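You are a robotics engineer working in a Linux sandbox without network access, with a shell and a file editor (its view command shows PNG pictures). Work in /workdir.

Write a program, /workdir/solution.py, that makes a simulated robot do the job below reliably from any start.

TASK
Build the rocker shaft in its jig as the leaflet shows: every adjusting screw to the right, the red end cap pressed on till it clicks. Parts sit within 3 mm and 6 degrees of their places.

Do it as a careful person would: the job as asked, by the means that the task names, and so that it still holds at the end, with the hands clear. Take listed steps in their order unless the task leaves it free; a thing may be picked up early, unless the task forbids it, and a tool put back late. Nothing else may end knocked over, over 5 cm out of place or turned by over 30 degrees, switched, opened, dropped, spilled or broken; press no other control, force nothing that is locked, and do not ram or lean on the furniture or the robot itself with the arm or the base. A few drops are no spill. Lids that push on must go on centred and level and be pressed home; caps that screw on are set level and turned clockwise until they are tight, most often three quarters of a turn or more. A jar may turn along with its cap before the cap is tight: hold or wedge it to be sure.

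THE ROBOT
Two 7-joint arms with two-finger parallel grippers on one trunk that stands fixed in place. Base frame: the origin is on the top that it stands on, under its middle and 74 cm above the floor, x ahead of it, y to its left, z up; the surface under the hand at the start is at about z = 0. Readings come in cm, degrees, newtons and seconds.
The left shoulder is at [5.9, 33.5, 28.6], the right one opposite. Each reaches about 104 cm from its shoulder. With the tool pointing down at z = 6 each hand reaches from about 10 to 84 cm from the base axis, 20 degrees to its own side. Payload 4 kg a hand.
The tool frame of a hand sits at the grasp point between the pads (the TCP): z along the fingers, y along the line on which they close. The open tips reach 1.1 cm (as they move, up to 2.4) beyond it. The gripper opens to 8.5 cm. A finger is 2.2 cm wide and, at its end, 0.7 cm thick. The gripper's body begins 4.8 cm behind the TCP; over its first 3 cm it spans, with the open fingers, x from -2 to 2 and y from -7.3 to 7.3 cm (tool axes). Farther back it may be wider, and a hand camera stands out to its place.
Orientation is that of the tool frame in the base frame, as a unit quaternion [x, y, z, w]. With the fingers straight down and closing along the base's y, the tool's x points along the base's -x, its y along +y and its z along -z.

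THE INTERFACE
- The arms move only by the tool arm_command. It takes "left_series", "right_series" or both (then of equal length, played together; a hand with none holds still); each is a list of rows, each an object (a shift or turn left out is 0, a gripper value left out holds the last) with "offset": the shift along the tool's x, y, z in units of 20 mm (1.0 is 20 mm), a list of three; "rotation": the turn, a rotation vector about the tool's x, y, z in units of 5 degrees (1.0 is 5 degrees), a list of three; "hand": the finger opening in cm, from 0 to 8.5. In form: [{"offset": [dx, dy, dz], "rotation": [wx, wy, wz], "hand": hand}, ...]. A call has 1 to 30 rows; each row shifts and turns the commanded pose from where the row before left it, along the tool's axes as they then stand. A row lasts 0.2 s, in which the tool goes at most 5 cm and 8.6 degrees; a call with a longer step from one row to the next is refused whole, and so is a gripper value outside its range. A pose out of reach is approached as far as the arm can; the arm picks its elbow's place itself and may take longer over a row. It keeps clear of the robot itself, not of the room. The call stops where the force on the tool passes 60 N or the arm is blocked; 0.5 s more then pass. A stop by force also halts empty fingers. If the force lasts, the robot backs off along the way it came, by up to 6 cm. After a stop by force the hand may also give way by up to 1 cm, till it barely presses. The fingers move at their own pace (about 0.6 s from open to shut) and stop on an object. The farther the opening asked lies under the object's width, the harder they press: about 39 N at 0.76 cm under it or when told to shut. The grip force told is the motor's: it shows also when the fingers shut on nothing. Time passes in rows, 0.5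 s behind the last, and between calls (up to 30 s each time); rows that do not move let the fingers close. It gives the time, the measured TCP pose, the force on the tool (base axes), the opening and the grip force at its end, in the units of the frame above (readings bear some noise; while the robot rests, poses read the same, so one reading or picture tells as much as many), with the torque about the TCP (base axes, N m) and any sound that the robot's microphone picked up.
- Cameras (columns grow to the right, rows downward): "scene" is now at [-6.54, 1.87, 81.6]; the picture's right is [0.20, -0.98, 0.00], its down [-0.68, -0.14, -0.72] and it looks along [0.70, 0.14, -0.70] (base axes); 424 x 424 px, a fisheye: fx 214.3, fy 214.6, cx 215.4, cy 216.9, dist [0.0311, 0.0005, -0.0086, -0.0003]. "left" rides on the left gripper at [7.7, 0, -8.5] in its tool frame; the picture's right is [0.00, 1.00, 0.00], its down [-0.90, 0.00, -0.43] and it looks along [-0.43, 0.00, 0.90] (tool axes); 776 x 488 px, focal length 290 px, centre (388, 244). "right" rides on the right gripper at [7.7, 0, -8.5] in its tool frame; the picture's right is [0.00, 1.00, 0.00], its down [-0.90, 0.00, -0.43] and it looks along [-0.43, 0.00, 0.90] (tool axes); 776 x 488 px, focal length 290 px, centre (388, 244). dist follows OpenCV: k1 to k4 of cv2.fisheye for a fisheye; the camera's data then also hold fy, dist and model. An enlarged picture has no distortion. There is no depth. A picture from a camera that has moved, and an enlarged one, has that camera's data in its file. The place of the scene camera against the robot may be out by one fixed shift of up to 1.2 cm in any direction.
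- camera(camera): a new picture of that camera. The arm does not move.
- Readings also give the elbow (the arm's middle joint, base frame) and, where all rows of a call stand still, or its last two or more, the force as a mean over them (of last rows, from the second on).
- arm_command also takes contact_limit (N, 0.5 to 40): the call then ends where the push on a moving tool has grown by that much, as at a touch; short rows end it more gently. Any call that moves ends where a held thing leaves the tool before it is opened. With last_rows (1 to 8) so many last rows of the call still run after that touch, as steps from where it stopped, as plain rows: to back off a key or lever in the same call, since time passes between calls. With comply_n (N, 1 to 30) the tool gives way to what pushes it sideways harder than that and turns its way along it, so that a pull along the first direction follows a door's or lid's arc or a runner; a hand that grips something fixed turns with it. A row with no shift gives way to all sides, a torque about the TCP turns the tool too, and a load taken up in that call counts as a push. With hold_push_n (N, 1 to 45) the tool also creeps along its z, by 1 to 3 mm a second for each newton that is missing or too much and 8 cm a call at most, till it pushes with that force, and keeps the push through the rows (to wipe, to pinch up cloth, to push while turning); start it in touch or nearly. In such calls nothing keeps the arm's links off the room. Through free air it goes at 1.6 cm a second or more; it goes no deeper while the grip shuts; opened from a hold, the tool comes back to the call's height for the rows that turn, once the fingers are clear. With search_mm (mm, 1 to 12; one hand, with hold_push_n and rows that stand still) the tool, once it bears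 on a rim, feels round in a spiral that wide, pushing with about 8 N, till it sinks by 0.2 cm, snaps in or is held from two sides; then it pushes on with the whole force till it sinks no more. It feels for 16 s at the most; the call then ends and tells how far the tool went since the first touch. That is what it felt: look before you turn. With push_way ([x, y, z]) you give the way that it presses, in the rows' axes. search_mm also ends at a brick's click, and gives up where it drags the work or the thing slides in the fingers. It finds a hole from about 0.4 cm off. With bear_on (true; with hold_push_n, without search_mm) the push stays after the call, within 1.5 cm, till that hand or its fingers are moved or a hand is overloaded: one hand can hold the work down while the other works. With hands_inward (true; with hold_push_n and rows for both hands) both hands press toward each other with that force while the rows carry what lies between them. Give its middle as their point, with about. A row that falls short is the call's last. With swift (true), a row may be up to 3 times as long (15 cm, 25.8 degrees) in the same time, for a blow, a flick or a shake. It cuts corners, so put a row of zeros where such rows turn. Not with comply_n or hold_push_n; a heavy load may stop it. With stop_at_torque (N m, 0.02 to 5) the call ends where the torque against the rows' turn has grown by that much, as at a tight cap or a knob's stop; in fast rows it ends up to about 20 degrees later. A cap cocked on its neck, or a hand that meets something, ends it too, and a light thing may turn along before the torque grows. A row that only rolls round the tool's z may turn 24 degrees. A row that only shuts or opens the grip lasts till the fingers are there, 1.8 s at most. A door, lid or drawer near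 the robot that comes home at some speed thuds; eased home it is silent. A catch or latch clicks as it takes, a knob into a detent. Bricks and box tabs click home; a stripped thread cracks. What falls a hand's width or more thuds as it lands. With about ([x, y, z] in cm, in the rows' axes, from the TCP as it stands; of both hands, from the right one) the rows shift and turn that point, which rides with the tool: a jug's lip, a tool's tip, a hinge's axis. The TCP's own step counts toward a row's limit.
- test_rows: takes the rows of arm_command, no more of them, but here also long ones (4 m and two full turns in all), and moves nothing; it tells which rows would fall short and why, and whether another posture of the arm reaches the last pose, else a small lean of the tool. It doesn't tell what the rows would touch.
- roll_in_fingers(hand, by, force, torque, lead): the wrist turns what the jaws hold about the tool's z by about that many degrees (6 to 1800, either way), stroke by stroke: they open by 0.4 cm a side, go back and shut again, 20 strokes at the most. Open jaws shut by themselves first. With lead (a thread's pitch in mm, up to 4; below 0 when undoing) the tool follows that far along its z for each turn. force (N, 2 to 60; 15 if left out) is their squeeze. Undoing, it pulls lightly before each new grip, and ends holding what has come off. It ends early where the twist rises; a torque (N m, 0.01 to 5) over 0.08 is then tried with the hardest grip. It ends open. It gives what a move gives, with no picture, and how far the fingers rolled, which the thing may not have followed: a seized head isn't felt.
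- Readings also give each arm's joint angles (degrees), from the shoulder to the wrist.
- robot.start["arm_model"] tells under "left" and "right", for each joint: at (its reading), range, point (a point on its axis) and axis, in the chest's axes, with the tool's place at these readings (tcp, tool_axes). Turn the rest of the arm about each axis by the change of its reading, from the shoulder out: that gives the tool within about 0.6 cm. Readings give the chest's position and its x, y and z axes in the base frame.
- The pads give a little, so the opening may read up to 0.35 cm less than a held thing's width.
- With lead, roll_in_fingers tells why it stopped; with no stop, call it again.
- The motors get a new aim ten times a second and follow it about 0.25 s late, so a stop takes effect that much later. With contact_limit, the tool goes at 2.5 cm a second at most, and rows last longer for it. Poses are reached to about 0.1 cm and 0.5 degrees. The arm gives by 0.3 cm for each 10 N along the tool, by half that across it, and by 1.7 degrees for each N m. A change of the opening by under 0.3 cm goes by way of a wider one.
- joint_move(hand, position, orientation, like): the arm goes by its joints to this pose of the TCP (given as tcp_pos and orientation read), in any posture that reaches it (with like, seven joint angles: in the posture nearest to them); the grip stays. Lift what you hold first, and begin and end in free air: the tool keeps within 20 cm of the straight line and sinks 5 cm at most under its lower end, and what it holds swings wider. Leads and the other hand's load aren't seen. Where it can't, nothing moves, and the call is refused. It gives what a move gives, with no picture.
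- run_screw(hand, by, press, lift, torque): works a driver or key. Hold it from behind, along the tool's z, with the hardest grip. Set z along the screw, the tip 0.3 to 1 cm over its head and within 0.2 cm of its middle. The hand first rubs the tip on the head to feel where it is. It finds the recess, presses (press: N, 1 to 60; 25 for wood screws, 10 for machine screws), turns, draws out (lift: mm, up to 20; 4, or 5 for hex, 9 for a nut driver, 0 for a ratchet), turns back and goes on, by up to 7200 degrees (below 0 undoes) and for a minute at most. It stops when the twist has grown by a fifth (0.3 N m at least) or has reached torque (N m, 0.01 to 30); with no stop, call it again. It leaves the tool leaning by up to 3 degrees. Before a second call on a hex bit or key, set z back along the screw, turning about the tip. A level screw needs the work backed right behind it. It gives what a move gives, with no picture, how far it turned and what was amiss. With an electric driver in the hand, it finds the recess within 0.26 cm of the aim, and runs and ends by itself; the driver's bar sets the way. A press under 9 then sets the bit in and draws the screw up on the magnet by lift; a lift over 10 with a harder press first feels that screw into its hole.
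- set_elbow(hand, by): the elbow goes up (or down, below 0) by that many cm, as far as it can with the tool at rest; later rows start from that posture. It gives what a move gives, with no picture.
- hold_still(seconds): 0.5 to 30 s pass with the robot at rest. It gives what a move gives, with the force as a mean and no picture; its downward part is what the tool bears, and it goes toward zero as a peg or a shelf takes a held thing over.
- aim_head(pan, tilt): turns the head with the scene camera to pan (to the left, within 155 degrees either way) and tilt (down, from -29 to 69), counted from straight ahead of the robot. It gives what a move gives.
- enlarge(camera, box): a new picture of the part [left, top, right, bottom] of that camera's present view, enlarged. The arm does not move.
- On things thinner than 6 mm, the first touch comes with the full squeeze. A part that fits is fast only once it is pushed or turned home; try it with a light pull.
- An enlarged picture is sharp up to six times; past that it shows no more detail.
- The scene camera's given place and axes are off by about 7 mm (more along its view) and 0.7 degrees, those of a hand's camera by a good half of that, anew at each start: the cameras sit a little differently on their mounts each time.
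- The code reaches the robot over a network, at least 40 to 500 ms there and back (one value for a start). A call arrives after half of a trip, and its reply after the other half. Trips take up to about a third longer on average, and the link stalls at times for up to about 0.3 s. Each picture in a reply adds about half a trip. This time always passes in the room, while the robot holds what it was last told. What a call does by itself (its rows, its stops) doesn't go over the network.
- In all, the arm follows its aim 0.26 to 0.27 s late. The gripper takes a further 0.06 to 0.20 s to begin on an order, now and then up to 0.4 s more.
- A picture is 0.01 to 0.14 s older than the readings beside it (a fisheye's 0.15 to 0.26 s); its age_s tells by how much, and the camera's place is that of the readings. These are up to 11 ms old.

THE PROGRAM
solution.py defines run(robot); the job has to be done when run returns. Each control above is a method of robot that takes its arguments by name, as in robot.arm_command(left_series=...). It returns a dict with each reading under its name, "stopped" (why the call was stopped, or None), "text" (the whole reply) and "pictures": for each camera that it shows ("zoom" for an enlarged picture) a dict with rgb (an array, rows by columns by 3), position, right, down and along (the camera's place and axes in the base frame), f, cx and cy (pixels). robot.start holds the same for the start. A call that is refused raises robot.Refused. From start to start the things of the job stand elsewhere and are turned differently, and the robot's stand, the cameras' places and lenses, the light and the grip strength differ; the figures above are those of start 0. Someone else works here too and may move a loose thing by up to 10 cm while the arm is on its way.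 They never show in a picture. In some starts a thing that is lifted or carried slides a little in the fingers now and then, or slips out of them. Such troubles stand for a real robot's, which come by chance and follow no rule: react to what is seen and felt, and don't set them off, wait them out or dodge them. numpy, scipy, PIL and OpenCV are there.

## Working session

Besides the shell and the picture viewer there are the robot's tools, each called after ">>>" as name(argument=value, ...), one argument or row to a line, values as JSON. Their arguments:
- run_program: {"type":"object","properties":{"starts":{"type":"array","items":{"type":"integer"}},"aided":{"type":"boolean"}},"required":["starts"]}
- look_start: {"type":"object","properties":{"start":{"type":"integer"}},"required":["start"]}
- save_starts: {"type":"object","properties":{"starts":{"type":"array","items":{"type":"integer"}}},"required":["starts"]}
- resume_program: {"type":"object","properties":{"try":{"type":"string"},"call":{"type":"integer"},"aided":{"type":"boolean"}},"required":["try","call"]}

Start 0 reads:
time_s: 0.0
left_tcp_pos: [42.73, 16.96, 36.81]
left_orientation: [0.0, 1.0, 0.0, 0.0]
left_force: [0.5, 0.6, -0.2]
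left_moment: [0.0, 0.02, -0.04]
left_width: 8.5
left_grasp_force: 0.0
left_joint angles: [-8.3, 16.5, -43.7, 80.5, 11.4, 87.4, 145.2]
left_elbow: [17.17, 35.47, 68.82]
right_tcp_pos: [36.28, -9.94, 38.21]
right_orientation: [0.0, 1.0, 0.0, 0.0]
right_force: [0.3, 0.1, -0.2]
right_moment: [-0.01, 0.01, 0.0]
right_width: 8.52
right_grasp_force: 0.0
right_joint angles: [18.7, 10.4, -22.9, 82.1, 4.0, 88.3, 138.7]
right_elbow: [13.08, -31.32, 69.97]
chest position: [0.03, -0.01, 28.59]
chest axes: [[1.0, 0.0004, 0.0], [-0.0004, 1.0, 0.0], [0.0, 0.0, 1.0]]
head pan, tilt: [11.2, 44.2]
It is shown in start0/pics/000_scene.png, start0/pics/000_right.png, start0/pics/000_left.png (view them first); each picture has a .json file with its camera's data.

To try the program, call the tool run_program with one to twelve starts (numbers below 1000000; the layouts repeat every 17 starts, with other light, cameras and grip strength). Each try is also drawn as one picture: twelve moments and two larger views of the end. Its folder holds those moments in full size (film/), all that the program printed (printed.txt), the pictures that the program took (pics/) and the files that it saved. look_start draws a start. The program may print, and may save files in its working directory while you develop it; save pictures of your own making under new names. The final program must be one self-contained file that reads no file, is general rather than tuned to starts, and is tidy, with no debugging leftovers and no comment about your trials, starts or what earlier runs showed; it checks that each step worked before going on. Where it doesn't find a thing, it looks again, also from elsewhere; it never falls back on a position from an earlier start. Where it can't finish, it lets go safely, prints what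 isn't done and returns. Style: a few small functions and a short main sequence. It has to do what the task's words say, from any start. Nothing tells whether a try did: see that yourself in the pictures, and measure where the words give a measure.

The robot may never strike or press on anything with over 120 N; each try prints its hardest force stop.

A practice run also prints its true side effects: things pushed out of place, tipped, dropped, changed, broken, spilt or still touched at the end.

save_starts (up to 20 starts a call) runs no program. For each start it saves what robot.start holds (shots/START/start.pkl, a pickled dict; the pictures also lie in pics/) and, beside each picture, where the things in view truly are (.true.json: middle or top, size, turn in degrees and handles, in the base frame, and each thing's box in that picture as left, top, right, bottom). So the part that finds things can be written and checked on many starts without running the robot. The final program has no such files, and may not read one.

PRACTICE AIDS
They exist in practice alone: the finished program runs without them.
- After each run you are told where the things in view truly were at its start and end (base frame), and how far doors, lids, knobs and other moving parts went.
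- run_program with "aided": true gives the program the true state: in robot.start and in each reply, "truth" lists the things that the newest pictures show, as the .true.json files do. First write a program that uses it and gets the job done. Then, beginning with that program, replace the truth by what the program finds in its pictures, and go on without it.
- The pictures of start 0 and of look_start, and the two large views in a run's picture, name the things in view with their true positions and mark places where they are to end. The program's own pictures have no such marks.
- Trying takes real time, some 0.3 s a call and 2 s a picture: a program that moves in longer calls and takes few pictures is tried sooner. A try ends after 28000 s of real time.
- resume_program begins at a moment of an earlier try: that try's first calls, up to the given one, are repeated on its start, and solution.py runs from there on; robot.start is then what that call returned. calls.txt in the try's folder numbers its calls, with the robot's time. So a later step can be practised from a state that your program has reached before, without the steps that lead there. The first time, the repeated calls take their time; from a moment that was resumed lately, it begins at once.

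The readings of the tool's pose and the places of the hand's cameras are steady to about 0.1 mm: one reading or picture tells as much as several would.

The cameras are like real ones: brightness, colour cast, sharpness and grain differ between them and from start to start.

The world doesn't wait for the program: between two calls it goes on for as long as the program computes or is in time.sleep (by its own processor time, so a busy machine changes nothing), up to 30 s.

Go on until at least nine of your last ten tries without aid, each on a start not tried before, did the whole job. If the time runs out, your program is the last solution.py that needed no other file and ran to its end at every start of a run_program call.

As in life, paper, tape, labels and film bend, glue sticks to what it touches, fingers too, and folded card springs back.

```bash
cd /workdir; ls -laR . | head -50; cat start0/pics/*.json; nproc; free -g
```

```text
.:
total 16
drwxr-xr-x  4 agent agent 4096 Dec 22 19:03 .
drwxr-xr-x 22 root  root  4096 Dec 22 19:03 ..
drwxr-xr-x  2 agent agent 4096 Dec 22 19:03 pics
drwxr-xr-x  3 agent agent 4096 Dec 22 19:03 start0

./pics:
total 8
drwxr-xr-x 2 agent agent 4096 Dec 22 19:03 .
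drwxr-xr-x 4 agent agent 4096 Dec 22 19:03 ..

./start0:
total 12
drwxr-xr-x 3 agent agent 4096 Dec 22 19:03 .
drwxr-xr-x 4 agent agent 4096 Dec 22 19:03 ..
drwxr-xr-x 2 agent agent 4096 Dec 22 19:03 pics

./start0/pics:
total 1172
drwxr-xr-x 2 agent agent   4096 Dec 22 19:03 .
drwxr-xr-x 3 agent agent   4096 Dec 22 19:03 ..
-rw-r--r-- 1 agent agent    191 Jan  1  1970 000_left.json
-rw-r--r-- 1 agent agent 457975 Jan  1  1970 000_left.png
-rw-r--r-- 1 agent agent    192 Jan  1  1970 000_right.json
-rw-r--r-- 1 agent agent 481564 Jan  1  1970 000_right.png
-rw-r--r-- 1 agent agent    267 Jan  1  1970 000_scene.json
-rw-r--r-- 1 agent agent 236733 Jan  1  1970 000_scene.png
{"position": [35.03, 16.9, 45.32], "right": [-0.0004, 1.0, 0.0005], "down": [0.9027, 0.0001, 0.4304], "along": [0.4304, 0.0006, -0.9027], "f": 289.6, "cx": 388.0, "cy": 244.0, "age_s": 0.025}{"position": [28.56, -9.99, 46.72], "right": [-0.0004, 1.0, 0.0005], "down": [0.9027, 0.0002, 0.4303], "along": [0.4303, 0.0007, -0.9027], "f": 289.6, "cx": 388.0, "cy": 244.0, "age_s": 0.042}{"position": [-6.54, 1.87, 81.6], "right": [0.1951, -0.9808, 0.0], "down": [-0.6834, -0.136, -0.7173], "along": [0.7035, 0.14, -0.6967], "f": 214.3, "cx": 215.4, "cy": 216.9, "fy": 214.6, "dist": [0.0311, 0.0005, -0.0086, -0.0003], "model": "fisheye", "age_s": 0.209}2
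               total        used        free      shared  buff/cache   available
Mem:               3           0           3           0           0           3
Swap:              0           0           0
```

View /workdir/start0/pics/000_scene.png

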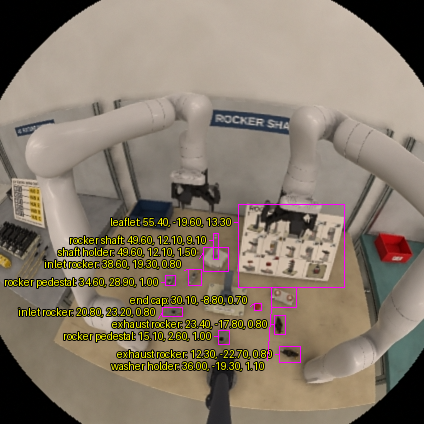

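View /workdir/start0/pics/000_right.png

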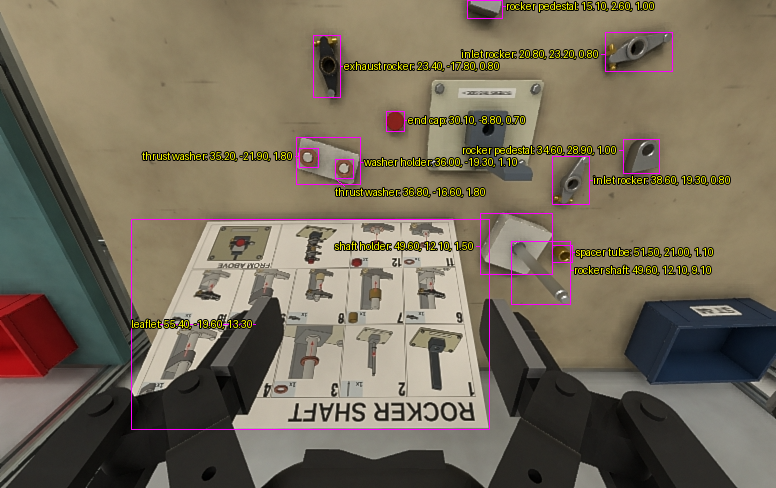

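View /workdir/start0/pics/000_left.png

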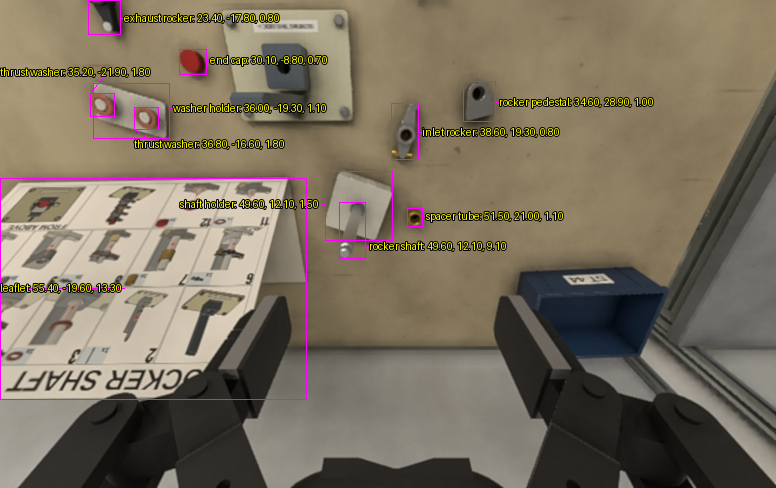

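>>> save_starts(
  starts=[0,1,2,3,4,5,6,7,8,9,10,11,12,13,14,15,16],
)

```text
shots/0: start.pkl, pics/000_scene.true.json, pics/000_right.true.json, pics/000_left.true.json
shots/1: start.pkl, pics/000_scene.true.json, pics/000_right.true.json, pics/000_left.true.json
shots/2: start.pkl, pics/000_scene.true.json, pics/000_right.true.json, pics/000_left.true.json
shots/3: start.pkl, pics/000_scene.true.json, pics/000_right.true.json, pics/000_left.true.json
shots/4: start.pkl, pics/000_scene.true.json, pics/000_right.true.json, pics/000_left.true.json
shots/5: start.pkl, pics/000_scene.true.json, pics/000_right.true.json, pics/000_left.true.json
shots/6: start.pkl, pics/000_scene.true.json, pics/000_right.true.json, pics/000_left.true.json
shots/7: start.pkl, pics/000_scene.true.json, pics/000_right.true.json, pics/000_left.true.json
shots/8: start.pkl, pics/000_scene.true.json, pics/000_right.true.json, pics/000_left.true.json
shots/9: start.pkl, pics/000_scene.true.json, pics/000_right.true.json, pics/000_left.true.json
shots/10: start.pkl, pics/000_scene.true.json, pics/000_right.true.json, pics/000_left.true.json
shots/11: start.pkl, pics/000_scene.true.json, pics/000_right.true.json, pics/000_left.true.json
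shots/12: start.pkl, pics/000_scene.true.json, pics/000_right.true.json, pics/000_left.true.json
shots/13: start.pkl, pics/000_scene.true.json, pics/000_right.true.json, pics/000_left.true.json
shots/14: start.pkl, pics/000_scene.true.json, pics/000_right.true.json, pics/000_left.true.json
shots/15: start.pkl, pics/000_scene.true.json, pics/000_right.true.json, pics/000_left.true.json
shots/16: start.pkl, pics/000_scene.true.json, pics/000_right.true.json, pics/000_left.true.json
```

```bash
cd /workdir; ls -R shots | head -30; cat shots/0/pics/*scene.true.json; python3 -V; python3 -c "import cv2,numpy,scipy;print(cv2.__version__,numpy.__version__,scipy.__version__)"; pip list 2>/dev/null
```

```text
shots:
0
1
10
11
12
13
14
15
16
2
3
4
5
6
7
8
9

shots/0:
pics
start.pkl

shots/0/pics:
000_left.json
000_left.png
000_left.true.json
000_right.json
000_right.png
000_right.true.json
{"time_s": 0.0, "things": [{"name": "rocker shaft", "centre": [49.6, 12.1, 9.1], "size": [2.4, 2.4, 17.2], "yaw": -109.0, "tilt": 0, "foot_top_z": [0.5, 17.7], "box": [213, 233, 218, 259]}, {"name": "thrust washer", "centre": [36.8, -16.6, 1.8], "size": [2.7, 2.7, 0.4], "yaw": -107.0, "tilt": 0, "foot_top_z": [1.6, 2.0]}, {"name": "inlet rocker", "centre": [20.8, 23.2, 0.8], "size": [7.6, 3.2, 1.6], "yaw": -66.0, "tilt": 0, "foot_top_z": [0.0, 1.6], "box": [162, 307, 182, 316]}, {"name": "rocker pedestal", "centre": [34.6, 28.9, 1.0], "size": [3.8, 4.4, 2.0], "yaw": -77.0, "tilt": 0, "foot_top_z": [0.0, 2.0], "box": [165, 275, 175, 285]}, {"name": "exhaust rocker", "centre": [23.4, -17.8, 0.8], "size": [7.1, 3.2, 1.6], "yaw": -171.0, "tilt": 0, "foot_top_z": [0.0, 1.6], "box": [274, 315, 285, 334]}, {"name": "spacer tube", "centre": [51.5, 21.0, 1.1], "size": [2.2, 2.2, 2.2], "yaw": -46.0, "tilt":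 0, "foot_top_z": [0.0, 2.2]}, {"name": "inlet rocker", "centre": [38.6, 19.3, 0.8], "size": [7.6, 3.2, 1.6], "yaw": -9.0, "tilt": 0, "foot_top_z": [0.0, 1.6], "box": [188, 269, 201, 285]}, {"name": "rocker pedestal", "centre": [15.1, 2.6, 1.0], "size": [3.8, 4.4, 2.0], "yaw": -104.0, "tilt": 0, "foot_top_z": [0.0, 2.0], "box": [218, 330, 229, 344]}, {"name": "exhaust rocker", "centre": [12.3, -22.7, 0.8], "size": [7.1, 3.2, 1.6], "yaw": -101.0, "tilt": 0, "foot_top_z": [0.0, 1.6], "box": [279, 346, 300, 362]}, {"name": "thrust washer", "centre": [35.2, -21.9, 1.8], "size": [2.7, 2.7, 0.4], "yaw": -107.0, "tilt": 0, "foot_top_z": [1.6, 2.0]}, {"name": "end cap", "centre": [30.1, -8.8, 0.7], "size": [2.6, 2.6, 1.4], "yaw": -115.0, "tilt": 0, "foot_top_z": [0.0, 1.4], "box": [254, 303, 261, 310]}, {"name": "shaft holder", "centre": [49.6, 12.1, 1.5], "size": [8.4, 8.4, 3.0], "yaw": -109.0, "tilt": 0, "foot_top_z": [0.0, 3.0], "box": [203, 247, 228, 271]}, {"name": "leaflet", "centre": [55.4, -19.6, 13.3], "size": [42.0, 19.3, 26.5], "yaw": -89.0, "tilt": 0, "foot_top_z": [0.0, 26.5], "box": [238, 204, 344, 287]}, {"name": "washer holder", "centre": [36.0, -19.3, 1.1], "size": [9.2, 4.8, 2.1], "yaw": -107.0, "tilt": 0, "foot_top_z": [0.0, 2.1], "box": [271, 287, 296, 307]}]}Python 3.13.15
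4.12.0 2.3.5 1.16.1
```

```bash
cd /workdir; python3 -c "
import pickle,json
d=pickle.load(open('shots/0/start.pkl','rb'))
for k,v in d.items():
    if k=='pictures':
        for c,p in v.items(): print(c,{a:(b if a!='rgb' else b.shape) for a,b in p.items()})
    else: print(k,repr(v))
print()
for s in range(17):
    th={}
    for c in ['scene','left','right']:
        for t in json.load(open(f'shots/{s}/pics/000_{c}.true.json'))['things']:
            th[(t['name'],tuple(t['centre']))]=t
    d=pickle.load(open(f'shots/{s}/start.pkl','rb'))
    print(s,d['left_tcp_pos'],d['right_tcp_pos'],d['pictures']['scene']['position'])
    print('   ','; '.join(f\"{k[0]} {k[1][0]},{k[1][1]},{k[1][2]} y{th[k]['yaw']:.0f}\" for k in sorted(th)))
"
```

```text
stopped None
text 'time_s: 0.0\nleft_tcp_pos: [42.73, 16.96, 36.81]\nleft_orientation: [0.0, 1.0, 0.0, 0.0]\nleft_force: [0.5, 0.6, -0.2]\nleft_moment: [0.0, 0.02, -0.04]\nleft_width: 8.5\nleft_grasp_force: 0.0\nleft_joint angles: [-8.3, 16.5, -43.7, 80.5, 11.4, 87.4, 145.2]\nleft_elbow: [17.17, 35.47, 68.82]\nright_tcp_pos: [36.28, -9.94, 38.21]\nright_orientation: [0.0, 1.0, 0.0, 0.0]\nright_force: [0.3, 0.1, -0.2]\nright_moment: [-0.01, 0.01, 0.0]\nright_width: 8.52\nright_grasp_force: 0.0\nright_joint angles: [18.7, 10.4, -22.9, 82.1, 4.0, 88.3, 138.7]\nright_elbow: [13.08, -31.32, 69.97]\nchest position: [0.03, -0.01, 28.59]\nchest axes: [[1.0, 0.0004, 0.0], [-0.0004, 1.0, 0.0], [0.0, 0.0, 1.0]]\nhead pan, tilt: [11.2, 44.2]'
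time_s 0.0
left_tcp_pos [42.73, 16.96, 36.81]
left_orientation [0.0, 1.0, 0.0, 0.0]
left_force [0.5, 0.6, -0.2]
left_moment [0.0, 0.02, -0.04]
left_width 8.5
left_grasp_force 0.0
left_joint angles [-8.3, 16.5, -43.7, 80.5, 11.4, 87.4, 145.2]
left_elbow [17.17, 35.47, 68.82]
right_tcp_pos [36.28, -9.94, 38.21]
right_orientation [0.0, 1.0, 0.0, 0.0]
right_force [0.3, 0.1, -0.2]
right_moment [-0.01, 0.01, 0.0]
right_width 8.52
right_grasp_force 0.0
right_joint angles [18.7, 10.4, -22.9, 82.1, 4.0, 88.3, 138.7]
right_elbow [13.08, -31.32, 69.97]
chest position [0.03, -0.01, 28.59]
chest axes [[1.0, 0.0004, 0.0], [-0.0004, 1.0, 0.0], [0.0, 0.0, 1.0]]
head pan, tilt [11.2, 44.2]
scene {'position': array([-6.54,  1.87, 81.6 ]), 'right': array([ 0.1951, -0.9808,  0.    ]), 'down': array([-0.6834, -0.136 , -0.7173]), 'along': array([ 0.7035,  0.14  , -0.6967]), 'f': 214.3, 'cx': 215.4, 'cy': 216.9, 'fy': 214.6, 'dist': array([ 0.0311,  0.0005, -0.0086, -0.0003]), 'model': 'fisheye', 'age_s': 0.209, 'rgb': (424, 424, 3)}
right {'position': array([28.56, -9.99, 46.72]), 'right': array([-4.e-04,  1.e+00,  5.e-04]), 'down': array([9.027e-01, 2.000e-04, 4.303e-01]), 'along': array([ 4.303e-01,  7.000e-04, -9.027e-01]), 'f': 289.6, 'cx': 388.0, 'cy': 244.0, 'age_s': 0.042, 'rgb': (488, 776, 3)}
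left {'position': array([35.03, 16.9 , 45.32]), 'right': array([-4.e-04,  1.e+00,  5.e-04]), 'down': array([9.027e-01, 1.000e-04, 4.304e-01]), 'along': array([ 4.304e-01,  6.000e-04, -9.027e-01]), 'f': 289.6, 'cx': 388.0, 'cy': 244.0, 'age_s': 0.025, 'rgb': (488, 776, 3)}
arm_model {'left': {'at': [-8.31, 16.53, -43.75, 80.55, 11.35, 87.42, 145.22], 'range': [[-175.0, 175.0], [-126.0, 126.0], [-175.0, 175.0], [2.0, 145.0], [-175.0, 175.0], [-117.0, 117.0], [-175.0, 175.0]], 'point': [[6.0, 33.0, -12.83], [5.92, 33.53, 0.0], [11.75, 35.03, 20.17], [17.32, 35.38, 40.47], [34.08, 22.99, 39.65], [42.76, 16.94, 39.17], [42.75, 16.93, 22.42]], 'axis': [[0.0, 0.0, -1.0], [-0.1445, 0.9895, 0.0], [0.2815, 0.0411, 0.9587], [0.5516, 0.8106, -0.1967], [0.8208, -0.5694, -0.0452], [0.57, 0.8216, 0.0], [-0.0002, 0.0001, -1.0]], 'slides': [False, False, False, False, False, False, False], 'tcp': [42.75, 16.93, 8.22], 'tool_axes': [[-1.0, -0.0004, 0.0002], [-0.0004, 1.0, 0.0001], [-0.0002, 0.0001, -1.0]]}, 'right': {'at': [18.67, 10.36, -22.88, 82.11, 4.01, 88.34, 138.69], 'range': [[-175.0, 175.0], [-126.0, 126.0], [-175.0, 175.0], [2.0, 145.0], [-175.0, 175.0], [-117.0, 117.0], [-175.0, 175.0]], 'point': [[6.0, -33.0, -12.83], [6.17, -33.51, 0.0], [9.96, -32.9, 20.7], [13.12, -31.21, 41.44], [28.35, -16.98, 40.88], [36.29, -9.97, 40.57], [36.28, -9.96, 23.83]], 'axis': [[0.0, 0.0, 1.0], [-0.3201, 0.9474, 0.0], [-0.1703, -0.0576, -0.9837], [-0.6573, 0.7504, 0.0699], [-0.7506, -0.6602, 0.029], [-0.6604, 0.7509, 0.0], [0.0, 0.0, 1.0]], 'slides': [False, False, False, False, False, False, False], 'tcp': [36.28, -9.95, 9.62], 'tool_axes': [[-1.0, -0.0004, 0.0], [-0.0004, 1.0, 0.0], [0.0, 0.0, -1.0]]}}

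0 [42.73, 16.96, 36.81] [36.28, -9.94, 38.21] [-6.54  1.87 81.6 ]
    end cap 30.1,-8.8,0.7 y-115; exhaust rocker 12.3,-22.7,0.8 y-101; exhaust rocker 23.4,-17.8,0.8 y-171; inlet rocker 20.8,23.2,0.8 y-66; inlet rocker 38.6,19.3,0.8 y-9; leaflet 55.4,-19.6,13.3 y-89; rocker pedestal 15.1,2.6,1.0 y-104; rocker pedestal 34.6,28.9,1.0 y-77; rocker shaft 49.6,12.1,9.1 y-109; shaft holder 49.6,12.1,1.5 y-109; spacer tube 51.5,21.0,1.1 y-46; thrust washer 35.2,-21.9,1.8 y-107; thrust washer 36.8,-16.6,1.8 y-107; washer holder 36.0,-19.3,1.1 y-107
1 [36.65, 8.57, 35.28] [46.12, -28.79, 35.23] [-10.01  -2.02  78.11]
    end cap 45.0,-13.2,0.7 y-107; exhaust rocker 21.9,-27.1,0.8 y83; exhaust rocker 22.9,-36.5,0.8 y43; inlet rocker 17.5,27.5,0.8 y70; inlet rocker 31.9,15.4,0.8 y140; leaflet 61.7,-26.7,13.3 y-99; rocker pedestal 31.5,32.3,1.0 y-161; rocker pedestal 34.3,-34.6,1.0 y-84; rocker shaft 43.7,11.2,9.1 y-85; shaft holder 43.7,11.2,1.5 y-85; spacer tube 19.2,-4.8,1.1 y-69; thrust washer 41.2,-24.9,1.8 y-77; thrust washer 42.4,-30.4,1.8 y-77; washer holder 41.8,-27.6,1.1 y-77
2 [43.54, 32.54, 34.79] [45.42, -7.13, 39.26] [-9.26  4.8  79.79]
    end cap 29.4,-14.8,0.7 y165; exhaust rocker 3.2,-10.2,0.8 y-150; exhaust rocker 11.2,-18.7,0.8 y-23; inlet rocker 34.9,27.6,0.8 y-168; inlet rocker 37.8,39.7,0.8 y-176; leaflet 61.7,-28.3,13.3 y-101; rocker pedestal 40.0,-22.7,1.0 y118; rocker pedestal 53.1,20.3,1.0 y28; rocker shaft 40.5,16.7,9.1 y-105; shaft holder 40.5,16.7,1.5 y-105; spacer tube 29.9,-8.6,1.1 y60; thrust washer 38.2,-10.4,1.8 y-61; thrust washer 40.9,-15.3,1.8 y-61; washer holder 39.6,-12.8,1.1 y-61
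3 [37.8, 43.91, 36.51] [45.95, -1.07, 37.27] [-8.45  4.19 80.19]
    blue bench bin 64.0,56.0,3.8 y-87; end cap 28.5,-7.8,0.7 y-14; exhaust rocker 3.3,-14.0,0.8 y-117; exhaust rocker 11.7,-1.4,0.8 y33; inlet rocker 17.5,27.8,0.8 y-6; inlet rocker 28.0,24.4,0.8 y-163; leaflet 51.6,-15.9,13.3 y-85; rocker pedestal 14.4,7.0,1.0 y155; rocker pedestal 16.3,-23.4,1.0 y-95; rocker shaft 43.8,22.2,9.1 y-79; shaft holder 43.8,22.2,1.5 y-79; thrust washer 34.5,-13.2,1.8 y-95; thrust washer 35.0,-7.7,1.8 y-95; washer holder 34.7,-10.4,1.1 y-95
4 [45.48, -6.74, 41.61] [37.61, -50.18, 34.58] [-7.36 -0.63 80.22]
    end cap 44.6,-27.5,0.7 y171; exhaust rocker 17.5,-28.0,0.8 y-47; exhaust rocker 32.0,-49.6,0.8 y1; inlet rocker 1.0,-19.2,0.8 y-5; inlet rocker 3.3,12.4,0.8 y28; leaflet 65.8,-13.6,13.3 y-31; rocker pedestal -6.4,-11.6,1.0 y-177; rocker pedestal 32.5,-34.3,1.0 y-61; rocker shaft 35.9,-0.8,9.1 y-54; shaft holder 35.9,-0.8,1.5 y-54; thrust washer 38.4,-15.4,1.8 y-44; thrust washer 42.5,-19.2,1.8 y-44; washer holder 40.5,-17.3,1.1 y-44
5 [45.67, -5.23, 38.67] [39.53, -48.66, 39.02] [-8.53 -1.17 79.09]
    end cap 43.8,-11.3,0.7 y-134; exhaust rocker 50.5,-53.5,0.8 y-28; exhaust rocker 50.8,-33.5,0.8 y-141; inlet rocker 7.7,7.3,0.8 y-39; inlet rocker 11.2,-25.2,0.8 y-30; leaflet 75.3,-12.5,13.3 y-34; rocker pedestal -4.1,-10.1,1.0 y-17; rocker pedestal 28.7,-30.6,1.0 y70; rocker shaft 23.8,-1.9,9.1 y-49; shaft holder 23.8,-1.9,1.5 y-49; spacer tube 29.4,9.1,1.1 y25; thrust washer 52.1,-19.9,1.8 y-34; thrust washer 56.8,-23.1,1.8 y-34; washer holder 54.5,-21.5,1.1 y-34
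6 [45.39, 7.47, 34.75] [40.84, -21.13, 34.01] [-10.21  -2.55  78.12]
    end cap 33.3,-16.1,0.7 y136; exhaust rocker 26.0,-26.9,0.8 y85; exhaust rocker 33.7,-39.6,0.8 y-15; inlet rocker 7.6,19.9,0.8 y30; inlet rocker 35.2,15.3,0.8 y28; leaflet 61.3,-23.9,13.3 y-92; rocker pedestal 14.5,8.6,1.0 y94; rocker pedestal 22.8,-18.4,1.0 y68; rocker shaft 48.4,14.6,9.1 y-112; shaft holder 48.4,14.6,1.5 y-112; spacer tube 20.5,20.2,1.1 y26; thrust washer 41.6,-7.3,1.8 y-83; thrust washer 42.4,-12.8,1.8 y-83; washer holder 42.0,-10.0,1.1 y-83
7 [36.56, 8.85, 40.09] [46.17, -28.72, 33.47] [-9.15 -1.21 78.58]
    end cap 35.4,-22.6,0.7 y-84; exhaust rocker 19.3,-18.3,0.8 y133; exhaust rocker 21.8,-34.4,0.8 y62; inlet rocker 19.1,-1.9,0.8 y135; inlet rocker 37.6,33.6,0.8 y13; leaflet 65.9,-20.9,13.3 y-96; rocker pedestal 27.8,25.6,1.0 y-100; rocker pedestal 40.2,-39.2,1.0 y29; rocker shaft 38.9,13.8,9.1 y-65; shaft holder 38.9,13.8,1.5 y-65; thrust washer 45.5,-26.2,1.8 y-93; thrust washer 45.8,-20.6,1.8 y-93; washer holder 45.6,-23.4,1.1 y-93
8 [35.94, 11.12, 37.55] [34.48, -15.05, 38.55] [-9.21 -0.97 78.5 ]
    end cap 28.5,-24.2,0.7 y-87; exhaust rocker 21.7,-24.8,0.8 y-132; exhaust rocker 39.5,-34.5,0.8 y-172; inlet rocker 25.6,14.5,0.8 y105; inlet rocker 27.7,32.2,0.8 y-98; leaflet 64.3,-26.7,13.3 y-86; rocker pedestal 13.5,17.9,1.0 y-15; rocker pedestal 26.9,-12.0,1.0 y158; rocker shaft 47.2,15.6,9.1 y-122; shaft holder 47.2,15.6,1.5 y-122; thrust washer 44.8,-17.5,1.8 y-116; thrust washer 47.3,-12.5,1.8 y-116; washer holder 46.1,-15.0,1.1 y-116
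9 [34.05, 15.98, 36.93] [36.4, -9.52, 36.28] [-6.86  1.34 80.97]
    end cap 29.5,-5.8,0.7 y-117; exhaust rocker 22.0,-17.1,0.8 y132; exhaust rocker 23.0,-35.8,0.8 y54; inlet rocker 21.4,22.8,0.8 y-118; inlet rocker 23.5,32.0,0.8 y-145; leaflet 65.1,-22.6,13.3 y-88; rocker pedestal 38.4,-19.7,1.0 y-152; rocker pedestal 45.0,11.7,1.0 y137; rocker shaft 42.9,23.1,9.1 y-79; shaft holder 42.9,23.1,1.5 y-79; spacer tube 20.0,4.2,1.1 y27; thrust washer 42.9,-5.4,1.8 y-62; thrust washer 45.5,-10.3,1.8 y-62; washer holder 44.2,-7.9,1.1 y-62
10 [34.8, 14.24, 41.99] [36.37, -9.66, 41.2] [-10.29   2.71  78.12]
    end cap 42.5,-21.6,0.7 y165; exhaust rocker 8.8,-22.2,0.8 y22; exhaust rocker 11.1,-5.8,0.8 y-177; inlet rocker 27.3,21.8,0.8 y-80; inlet rocker 34.3,31.8,0.8 y168; leaflet 61.1,-22.7,13.3 y-104; rocker pedestal 14.9,1.7,1.0 y37; rocker pedestal 44.4,40.0,1.0 y-161; rocker shaft 48.2,9.9,9.1 y-105; shaft holder 48.2,9.9,1.5 y-105; spacer tube 27.3,44.7,1.1 y130; thrust washer 33.1,-7.3,1.8 y-88; thrust washer 33.4,-12.9,1.8 y-88; washer holder 33.3,-10.1,1.1 y-88
11 [39.98, 22.7, 32.9] [36.61, -8.66, 36.7] [-8.09 -0.9  79.46]
    end cap 28.3,-9.1,0.7 y-107; exhaust rocker 30.3,-14.6,0.8 y178; exhaust rocker 35.3,-30.0,0.8 y146; inlet rocker 9.0,6.4,0.8 y154; inlet rocker 25.9,37.8,0.8 y19; leaflet 62.0,-19.1,13.3 y-92; rocker pedestal 12.3,-19.3,1.0 y-123; rocker pedestal 45.6,11.2,1.0 y86; rocker shaft 43.4,21.7,9.1 y-59; shaft holder 43.4,21.7,1.5 y-59; spacer tube 24.4,19.3,1.1 y-97; thrust washer 44.9,-4.4,1.8 y-69; thrust washer 46.9,-9.6,1.8 y-69; washer holder 45.9,-7.0,1.1 y-69
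12 [47.46, 26.52, 31.16] [36.62, -8.66, 33.82] [-7.850e+00 -1.000e-02  7.966e+01]
    blue bench bin 69.0,51.0,3.8 y-87; end cap 31.9,-7.9,0.7 y89; exhaust rocker 24.0,-10.3,0.8 y-61; exhaust rocker 30.7,-20.9,0.8 y162; inlet rocker 14.7,23.7,0.8 y25; inlet rocker 28.0,18.8,0.8 y75; leaflet 63.7,-17.2,13.3 y-86; rocker pedestal 33.8,-33.8,1.0 y179; rocker pedestal 41.9,36.7,1.0 y133; rocker shaft 44.9,20.4,9.1 y-112; shaft holder 44.9,20.4,1.5 y-112; spacer tube 34.2,15.2,1.1 y157; thrust washer 44.4,-12.6,1.8 y-106; thrust washer 46.0,-7.3,1.8 y-106; washer holder 45.2,-10.0,1.1 y-106
13 [43.22, 15.71, 35.68] [40.63, -21.53, 39.06] [-10.17   2.67  78.18]
    end cap 44.4,-16.9,0.7 y71; exhaust rocker 14.3,-20.5,0.8 y18; exhaust rocker 19.8,-28.8,0.8 y61; inlet rocker 18.7,7.2,0.8 y58; inlet rocker 28.0,28.0,0.8 y-90; leaflet 60.7,-27.1,13.3 y-83; rocker pedestal 20.7,18.9,1.0 y-86; rocker pedestal 27.6,-13.7,1.0 y169; rocker shaft 43.1,22.3,9.1 y-123; shaft holder 43.1,22.3,1.5 y-123; spacer tube 41.8,-0.3,1.1 y-84; thrust washer 40.8,-11.2,1.8 y-93; thrust washer 41.1,-5.6,1.8 y-93; washer holder 41.0,-8.4,1.1 y-93
14 [43.36, 15.28, 33.03] [46.71, -27.76, 31.25] [-9.61 -3.4  78.8 ]
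    exhaust rocker 22.5,-28.4,0.8 y80; exhaust rocker 25.7,-35.9,0.8 y176; inlet rocker 20.1,28.8,0.8 y69; inlet rocker 30.1,22.3,0.8 y28; leaflet 61.6,-21.2,13.3 y-86; rocker pedestal 20.4,-17.5,1.0 y66; rocker pedestal 28.0,13.4,1.0 y121; rocker shaft 43.8,10.8,9.1 y-107; shaft holder 43.8,10.8,1.5 y-107; spacer tube 29.6,-22.4,1.1 y-61; thrust washer 43.2,-15.0,1.8 y-74; thrust washer 44.8,-20.4,1.8 y-74; washer holder 44.0,-17.7,1.1 y-74
15 [41.72, 34.86, 39.71] [45.63, -5.74, 36.68] [-7.69  0.11 79.82]
    end cap 31.9,-10.5,0.7 y-116; exhaust rocker 15.3,2.7,0.8 y-32; exhaust rocker 17.2,-23.0,0.8 y19; inlet rocker 8.5,17.2,0.8 y42; inlet rocker 31.3,33.4,0.8 y86; leaflet 64.2,-23.4,13.3 y-82; rocker pedestal 10.0,-6.0,1.0 y-164; rocker pedestal 27.6,41.6,1.0 y0; rocker shaft 50.2,18.6,9.1 y-85; shaft holder 50.2,18.6,1.5 y-85; spacer tube 51.3,29.0,1.1 y-147; thrust washer 32.9,-22.7,1.8 y-112; thrust washer 35.0,-17.5,1.8 y-112; washer holder 33.9,-20.1,1.1 y-112
16 [53.65, -8.72, 29.13] [39.79, -48.46, 38.08] [-9.3  -4.02 79.32]
    end cap 38.1,-16.8,0.7 y-57; exhaust rocker 22.5,-46.0,0.8 y-43; exhaust rocker 23.9,-36.3,0.8 y-130; inlet rocker 1.9,12.3,0.8 y-32; inlet rocker 16.7,3.2,0.8 y-2; leaflet 65.2,-4.4,13.3 y-31; rocker pedestal 30.7,19.5,1.0 y162; rocker pedestal 43.9,-29.0,1.0 y22; rocker shaft 33.7,5.6,9.1 y-33; shaft holder 33.7,5.6,1.5 y-33; spacer tube 32.2,-20.8,1.1 y-55; thrust washer 41.7,-11.2,1.8 y-28; thrust washer 46.6,-13.8,1.8 y-28; washer holder 44.1,-12.5,1.1 y-28
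```

```bash
cd /workdir; mkdir -p view; python3 -c "
import cv2,numpy as np
ims=[cv2.imread(f'shots/{s}/pics/000_scene.png')[130:424,40:400] for s in range(17)]
ims+= [np.zeros_like(ims[0])]*3
g=np.vstack([np.hstack(ims[i*5:i*5+5]) for i in range(4)])
cv2.imwrite('view/scenes.png',g)
"
```

```text
(no output)
```

View /workdir/view/scenes.png

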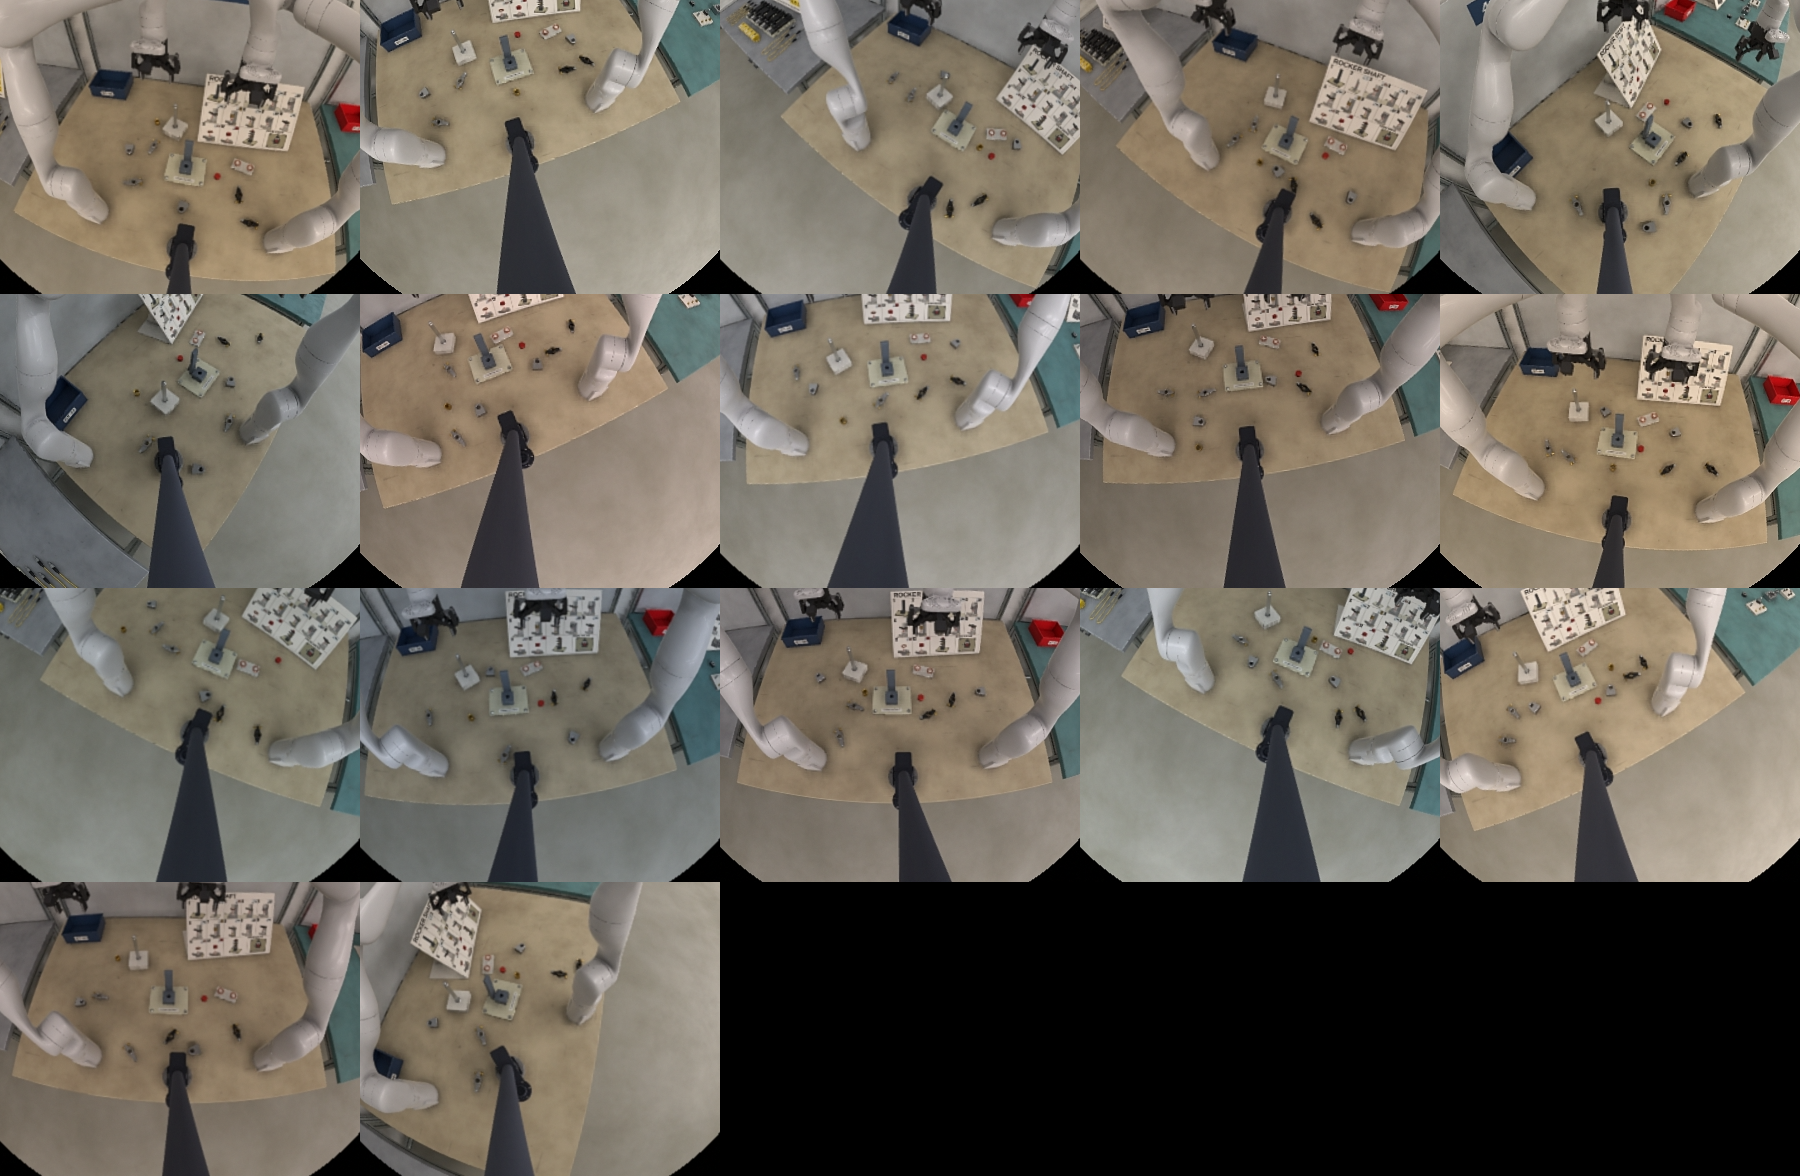

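```bash
cd /workdir; cat > solution.py <<'EOF'
import numpy as np, cv2
def run(robot):
    r = robot.enlarge(camera="scene", box=[265,175,385,295])
    print(r["text"]); print({k:(v if k!='rgb' else v.shape) for k,v in r["pictures"]["zoom"].items()})
    for b in ([270,185,330,245],[315,195,375,255],[265,225,325,285],[310,235,370,295],[195,250,255,310]):
        r = robot.enlarge(camera="scene", box=b)
        print({k:(v if k!='rgb' else v.shape) for k,v in r["pictures"]["zoom"].items()})
    r = robot.camera(camera="right")
    print(r["text"], r.keys())
    print(robot.start.get("truth"))
    print([a for a in dir(robot) if not a.startswith('_')])
EOF
```

```text
(no output)
```

>>> run_program(
  starts=[3],
  aided=true,
)

```text
start 3: the program ran to its end; ended at 1 s after 7 calls; force stops 0; side effects: none; picture: runs/002_start3/film.png
truly, at the start (base frame, cm): rocker shaft middle [43.8, 22.2, 9.1], turned -79.0 degrees; thrust washer middle [35.0, -7.7, 1.8], turned -95.0 degrees; inlet rocker middle [28.0, 24.4, 0.8], turned -163.0 degrees; rocker pedestal middle [14.4, 7.0, 1.0], turned 155.0 degrees; exhaust rocker middle [11.7, -1.4, 0.8], turned 33.0 degrees; inlet rocker middle [17.5, 27.8, 0.8], turned -6.0 degrees; rocker pedestal middle [16.3, -23.4, 1.0], turned -95.0 degrees; exhaust rocker middle [3.3, -14.0, 0.8], turned -117.0 degrees; thrust washer middle [34.5, -13.2, 1.8], turned -95.0 degrees; end cap middle [28.5, -7.8, 0.7], turned -14.0 degrees; leaflet middle [51.6, -15.9, 13.3], turned -85.0 degrees; washer holder middle [34.7, -10.4, 1.1], turned -95.0 degrees; shaft holder middle [43.8, 22.2, 1.5], turned -79.0 degrees; blue bench bin middle [64.0, 56.0, 3.8], turned -87.0 degrees
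truly, at the end (base frame, cm): rocker shaft middle [43.8, 22.2, 9.1], turned -79.0 degrees; thrust washer middle [35.0, -7.7, 1.8], turned -95.0 degrees; inlet rocker middle [28.0, 24.4, 0.8], turned -163.0 degrees; rocker pedestal middle [14.4, 7.0, 1.0], turned 155.0 degrees; exhaust rocker middle [11.7, -1.4, 0.8], turned 33.0 degrees; spacer tube middle [14.2, 14.3, 1.1], turned 50.0 degrees; inlet rocker middle [17.5, 27.8, 0.8], turned -6.0 degrees; rocker pedestal middle [16.3, -23.4, 1.0], turned -95.0 degrees; exhaust rocker middle [3.3, -14.0, 0.8], turned -117.0 degrees; thrust washer middle [34.5, -13.2, 1.8], turned -95.0 degrees; end cap middle [28.5, -7.8, 0.7], turned -14.0 degrees; leaflet middle [51.6, -15.9, 13.3], turned -85.0 degrees; washer holder middle [34.7, -10.4, 1.1], turned -95.0 degrees; shaft holder middle [43.8, 22.2, 1.5], turned -79.0 degrees; blue bench bin middle [64.0, 56.0, 3.8], turned -87.0 degrees
'cy': -34.3, 'age_s': 0.185, 'rgb': (424, 424, 3)}
{'position': array([-8.45,  4.19, 80.19]), 'right': array([ 0.4851, -0.8744,  0.    ]), 'down': array([-0.698 , -0.3872, -0.6024]), 'along': array([ 0.5268,  0.2922, -0.7982]), 'f': 968.4, 'cx': -455.9, 'cy': -53.6, 'age_s': 0.159, 'rgb': (424, 424, 3)}
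{'position': array([-8.45,  4.19, 80.19]), 'right': array([ 0.4851, -0.8744,  0.    ]), 'down': array([-0.698 , -0.3872, -0.6024]), 'along': array([ 0.5268,  0.2922, -0.7982]), 'f': 1366.2, 'cx': 145.5, 'cy': -212.6, 'age_s': 0.172, 'rgb': (424, 424, 3)}
taken dict_keys(['stopped', 'text', 'taken', 'truth', 'pictures'])
[{'name': 'rocker shaft', 'centre': [43.8, 22.2, 9.1], 'size': [2.4, 2.4, 17.2], 'yaw': -79.0, 'tilt': 0, 'foot_top_z': [0.5, 17.7]}, {'name': 'thrust washer', 'centre': [35.0, -7.7, 1.8], 'size': [2.7, 2.7, 0.4], 'yaw': -95.0, 'tilt': 0, 'foot_top_z': [1.6, 2.0]}, {'name': 'inlet rocker', 'centre': [28.0, 24.4, 0.8], 'size': [7.6, 3.2, 1.6], 'yaw': -163.0, 'tilt': 0, 'foot_top_z': [0.0, 1.6]}, {'name': 'rocker pedestal', 'centre': [14.4, 7.0, 1.0], 'size': [3.8, 4.4, 2.0], 'yaw': 155.0, 'tilt': 0, 'foot_top_z': [0.0, 2.0]}, {'name': 'exhaust rocker', 'centre': [11.7, -1.4, 0.8], 'size': [7.1, 3.2, 1.6], 'yaw': 33.0, 'tilt': 0, 'foot_top_z': [0.0, 1.6]}, {'name': 'inlet rocker', 'centre': [17.5, 27.8, 0.8], 'size': [7.6, 3.2, 1.6], 'yaw': -6.0, 'tilt': 0, 'foot_top_z': [0.0, 1.6]}, {'name': 'rocker pedestal', 'centre': [16.3, -23.4, 1.0], 'size': [3.8, 4.4, 2.0], 'yaw': -95.0, 'tilt': 0, 'foot_top_z': [0.0, 2.0]}, {'name': 'exhaust rocker', 'centre': [3.3, -14.0, 0.8], 'size': [7.1, 3.2, 1.6], 'yaw': -117.0, 'tilt': 0, 'foot_top_z': [0.0, 1.6]}, {'name': 'thrust washer', 'centre': [34.5, -13.2, 1.8], 'size': [2.7, 2.7, 0.4], 'yaw': -95.0, 'tilt': 0, 'foot_top_z': [1.6, 2.0]}, {'name': 'end cap', 'centre': [28.5, -7.8, 0.7], 'size': [2.6, 2.6, 1.4], 'yaw': -14.0, 'tilt': 0, 'foot_top_z': [0.0, 1.4]}, {'name': 'leaflet', 'centre': [51.6, -15.9, 13.3], 'size': [42.0, 19.3, 26.5], 'yaw': -85.0, 'tilt': 0, 'foot_top_z': [0.0, 26.5]}, {'name': 'washer holder',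 'centre': [34.7, -10.4, 1.1], 'size': [9.2, 4.8, 2.1], 'yaw': -95.0, 'tilt': 0, 'foot_top_z': [0.0, 2.1]}, {'name': 'shaft holder', 'centre': [43.8, 22.2, 1.5], 'size': [8.4, 8.4, 3.0], 'yaw': -79.0, 'tilt': 0, 'foot_top_z': [0.0, 3.0]}, {'name': 'blue bench bin', 'centre': [64.0, 56.0, 3.8], 'size': [20.0, 14.0, 7.5], 'yaw': -87.0, 'tilt': 0, 'foot_top_z': [0.0, 7.5]}]
['Refused', 'start']
```

```bash
cd /workdir; ls -R runs | head -60; cat runs/002_start3/printed.txt | cut -c1-400 | head -20; cat runs/002_start3/calls.txt
```

```text
runs:
002_start3

runs/002_start3:
calls.txt
film
film.png
pics
printed.txt
solution.py

runs/002_start3/film:
00_0s.png
01_0s.png
02_0s.png
03_0s.png
04_0s.png
05_0s.png
06_1s.png
07_1s.png
08_1s.png
09_1s.png
10_1s.png
11_1s.png

runs/002_start3/pics:
000_left.json
000_left.png
000_right.json
000_right.png
000_scene.json
000_scene.png
001_zoom.json
001_zoom.png
002_zoom.json
002_zoom.png
003_zoom.json
003_zoom.png
004_zoom.json
004_zoom.png
005_zoom.json
005_zoom.png
006_zoom.json
006_zoom.png
007_right.json
007_right.png
2.45 times; it has an f, cx and cy of its own
{'position': array([-8.45,  4.19, 80.19]), 'right': array([ 0.4851, -0.8744,  0.    ]), 'down': array([-0.698 , -0.3872, -0.6024]), 'along': array([ 0.5268,  0.2922, -0.7982]), 'f': 524.9, 'cx': -124.0, 'cy': 150.7, 'age_s': 0.169, 'rgb': (424, 424, 3)}
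{'position': array([-8.45,  4.19, 80.19]), 'right': array([ 0.4851, -0.8744,  0.    ]), 'down': array([-0.698 , -0.3872, -0.6024]), 'along': array([ 0.5268,  0.2922, -0.7982]), 'f': 1280.2, 'cx': -332.7, 'cy': 224.8, 'age_s': 0.156, 'rgb': (424, 424, 3)}
{'position': array([-8.45,  4.19, 80.19]), 'right': array([ 0.4851, -0.8744,  0.    ]), 'down': array([-0.698 , -0.3872, -0.6024]), 'along': array([ 0.5268,  0.2922, -0.7982]), 'f': 1022.7, 'cx': -509.5, 'cy': 164.0, 'age_s': 0.175, 'rgb': (424, 424, 3)}
{'position': array([-8.45,  4.19, 80.19]), 'right': array([ 0.4851, -0.8744,  0.    ]), 'down': array([-0.698 , -0.3872, -0.6024]), 'along': array([ 0.5268,  0.2922, -0.7982]), 'f': 1244.4, 'cx': -293.0, 'cy': -34.3, 'age_s': 0.185, 'rgb': (424, 424, 3)}
{'position': array([-8.45,  4.19, 80.19]), 'right': array([ 0.4851, -0.8744,  0.    ]), 'down': array([-0.698 , -0.3872, -0.6024]), 'along': array([ 0.5268,  0.2922, -0.7982]), 'f': 968.4, 'cx': -455.9, 'cy': -53.6, 'age_s': 0.159, 'rgb': (424, 424, 3)}
{'position': array([-8.45,  4.19, 80.19]), 'right': array([ 0.4851, -0.8744,  0.    ]), 'down': array([-0.698 , -0.3872, -0.6024]), 'along': array([ 0.5268,  0.2922, -0.7982]), 'f': 1366.2, 'cx': 145.5, 'cy': -212.6, 'age_s': 0.172, 'rgb': (424, 424, 3)}
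taken dict_keys(['stopped', 'text', 'taken', 'truth', 'pictures'])
[{'name': 'rocker shaft', 'centre': [43.8, 22.2, 9.1], 'size': [2.4, 2.4, 17.2], 'yaw': -79.0, 'tilt': 0, 'foot_top_z': [0.5, 17.7]}, {'name': 'thrust washer', 'centre': [35.0, -7.7, 1.8], 'size': [2.7, 2.7, 0.4], 'yaw': -95.0, 'tilt': 0, 'foot_top_z': [1.6, 2.0]}, {'name': 'inlet rocker', 'centre': [28.0, 24.4, 0.8], 'size': [7.6, 3.2, 1.6], 'yaw': -163.0, 'tilt': 0, 'foot_top_z': [0.0, 1.6]}, {'
['Refused', 'start']
1 0.1 s enlarge
2 0.2 s enlarge
3 0.3 s enlarge
4 0.4 s enlarge
5 0.5 s enlarge
6 0.6 s enlarge
7 0.7 s camera
```

```bash
cd /workdir; python3 -c "
import cv2,numpy as np
ims=[cv2.resize(cv2.imread(f'runs/002_start3/pics/00{i}_zoom.png'),None,fx=1.5,fy=1.5,interpolation=cv2.INTER_CUBIC) for i in range(1,7)]
cv2.imwrite('view/a.png',np.vstack([np.hstack(ims[:3]),np.hstack(ims[3:])]))
"
```

```text
(no output)
```

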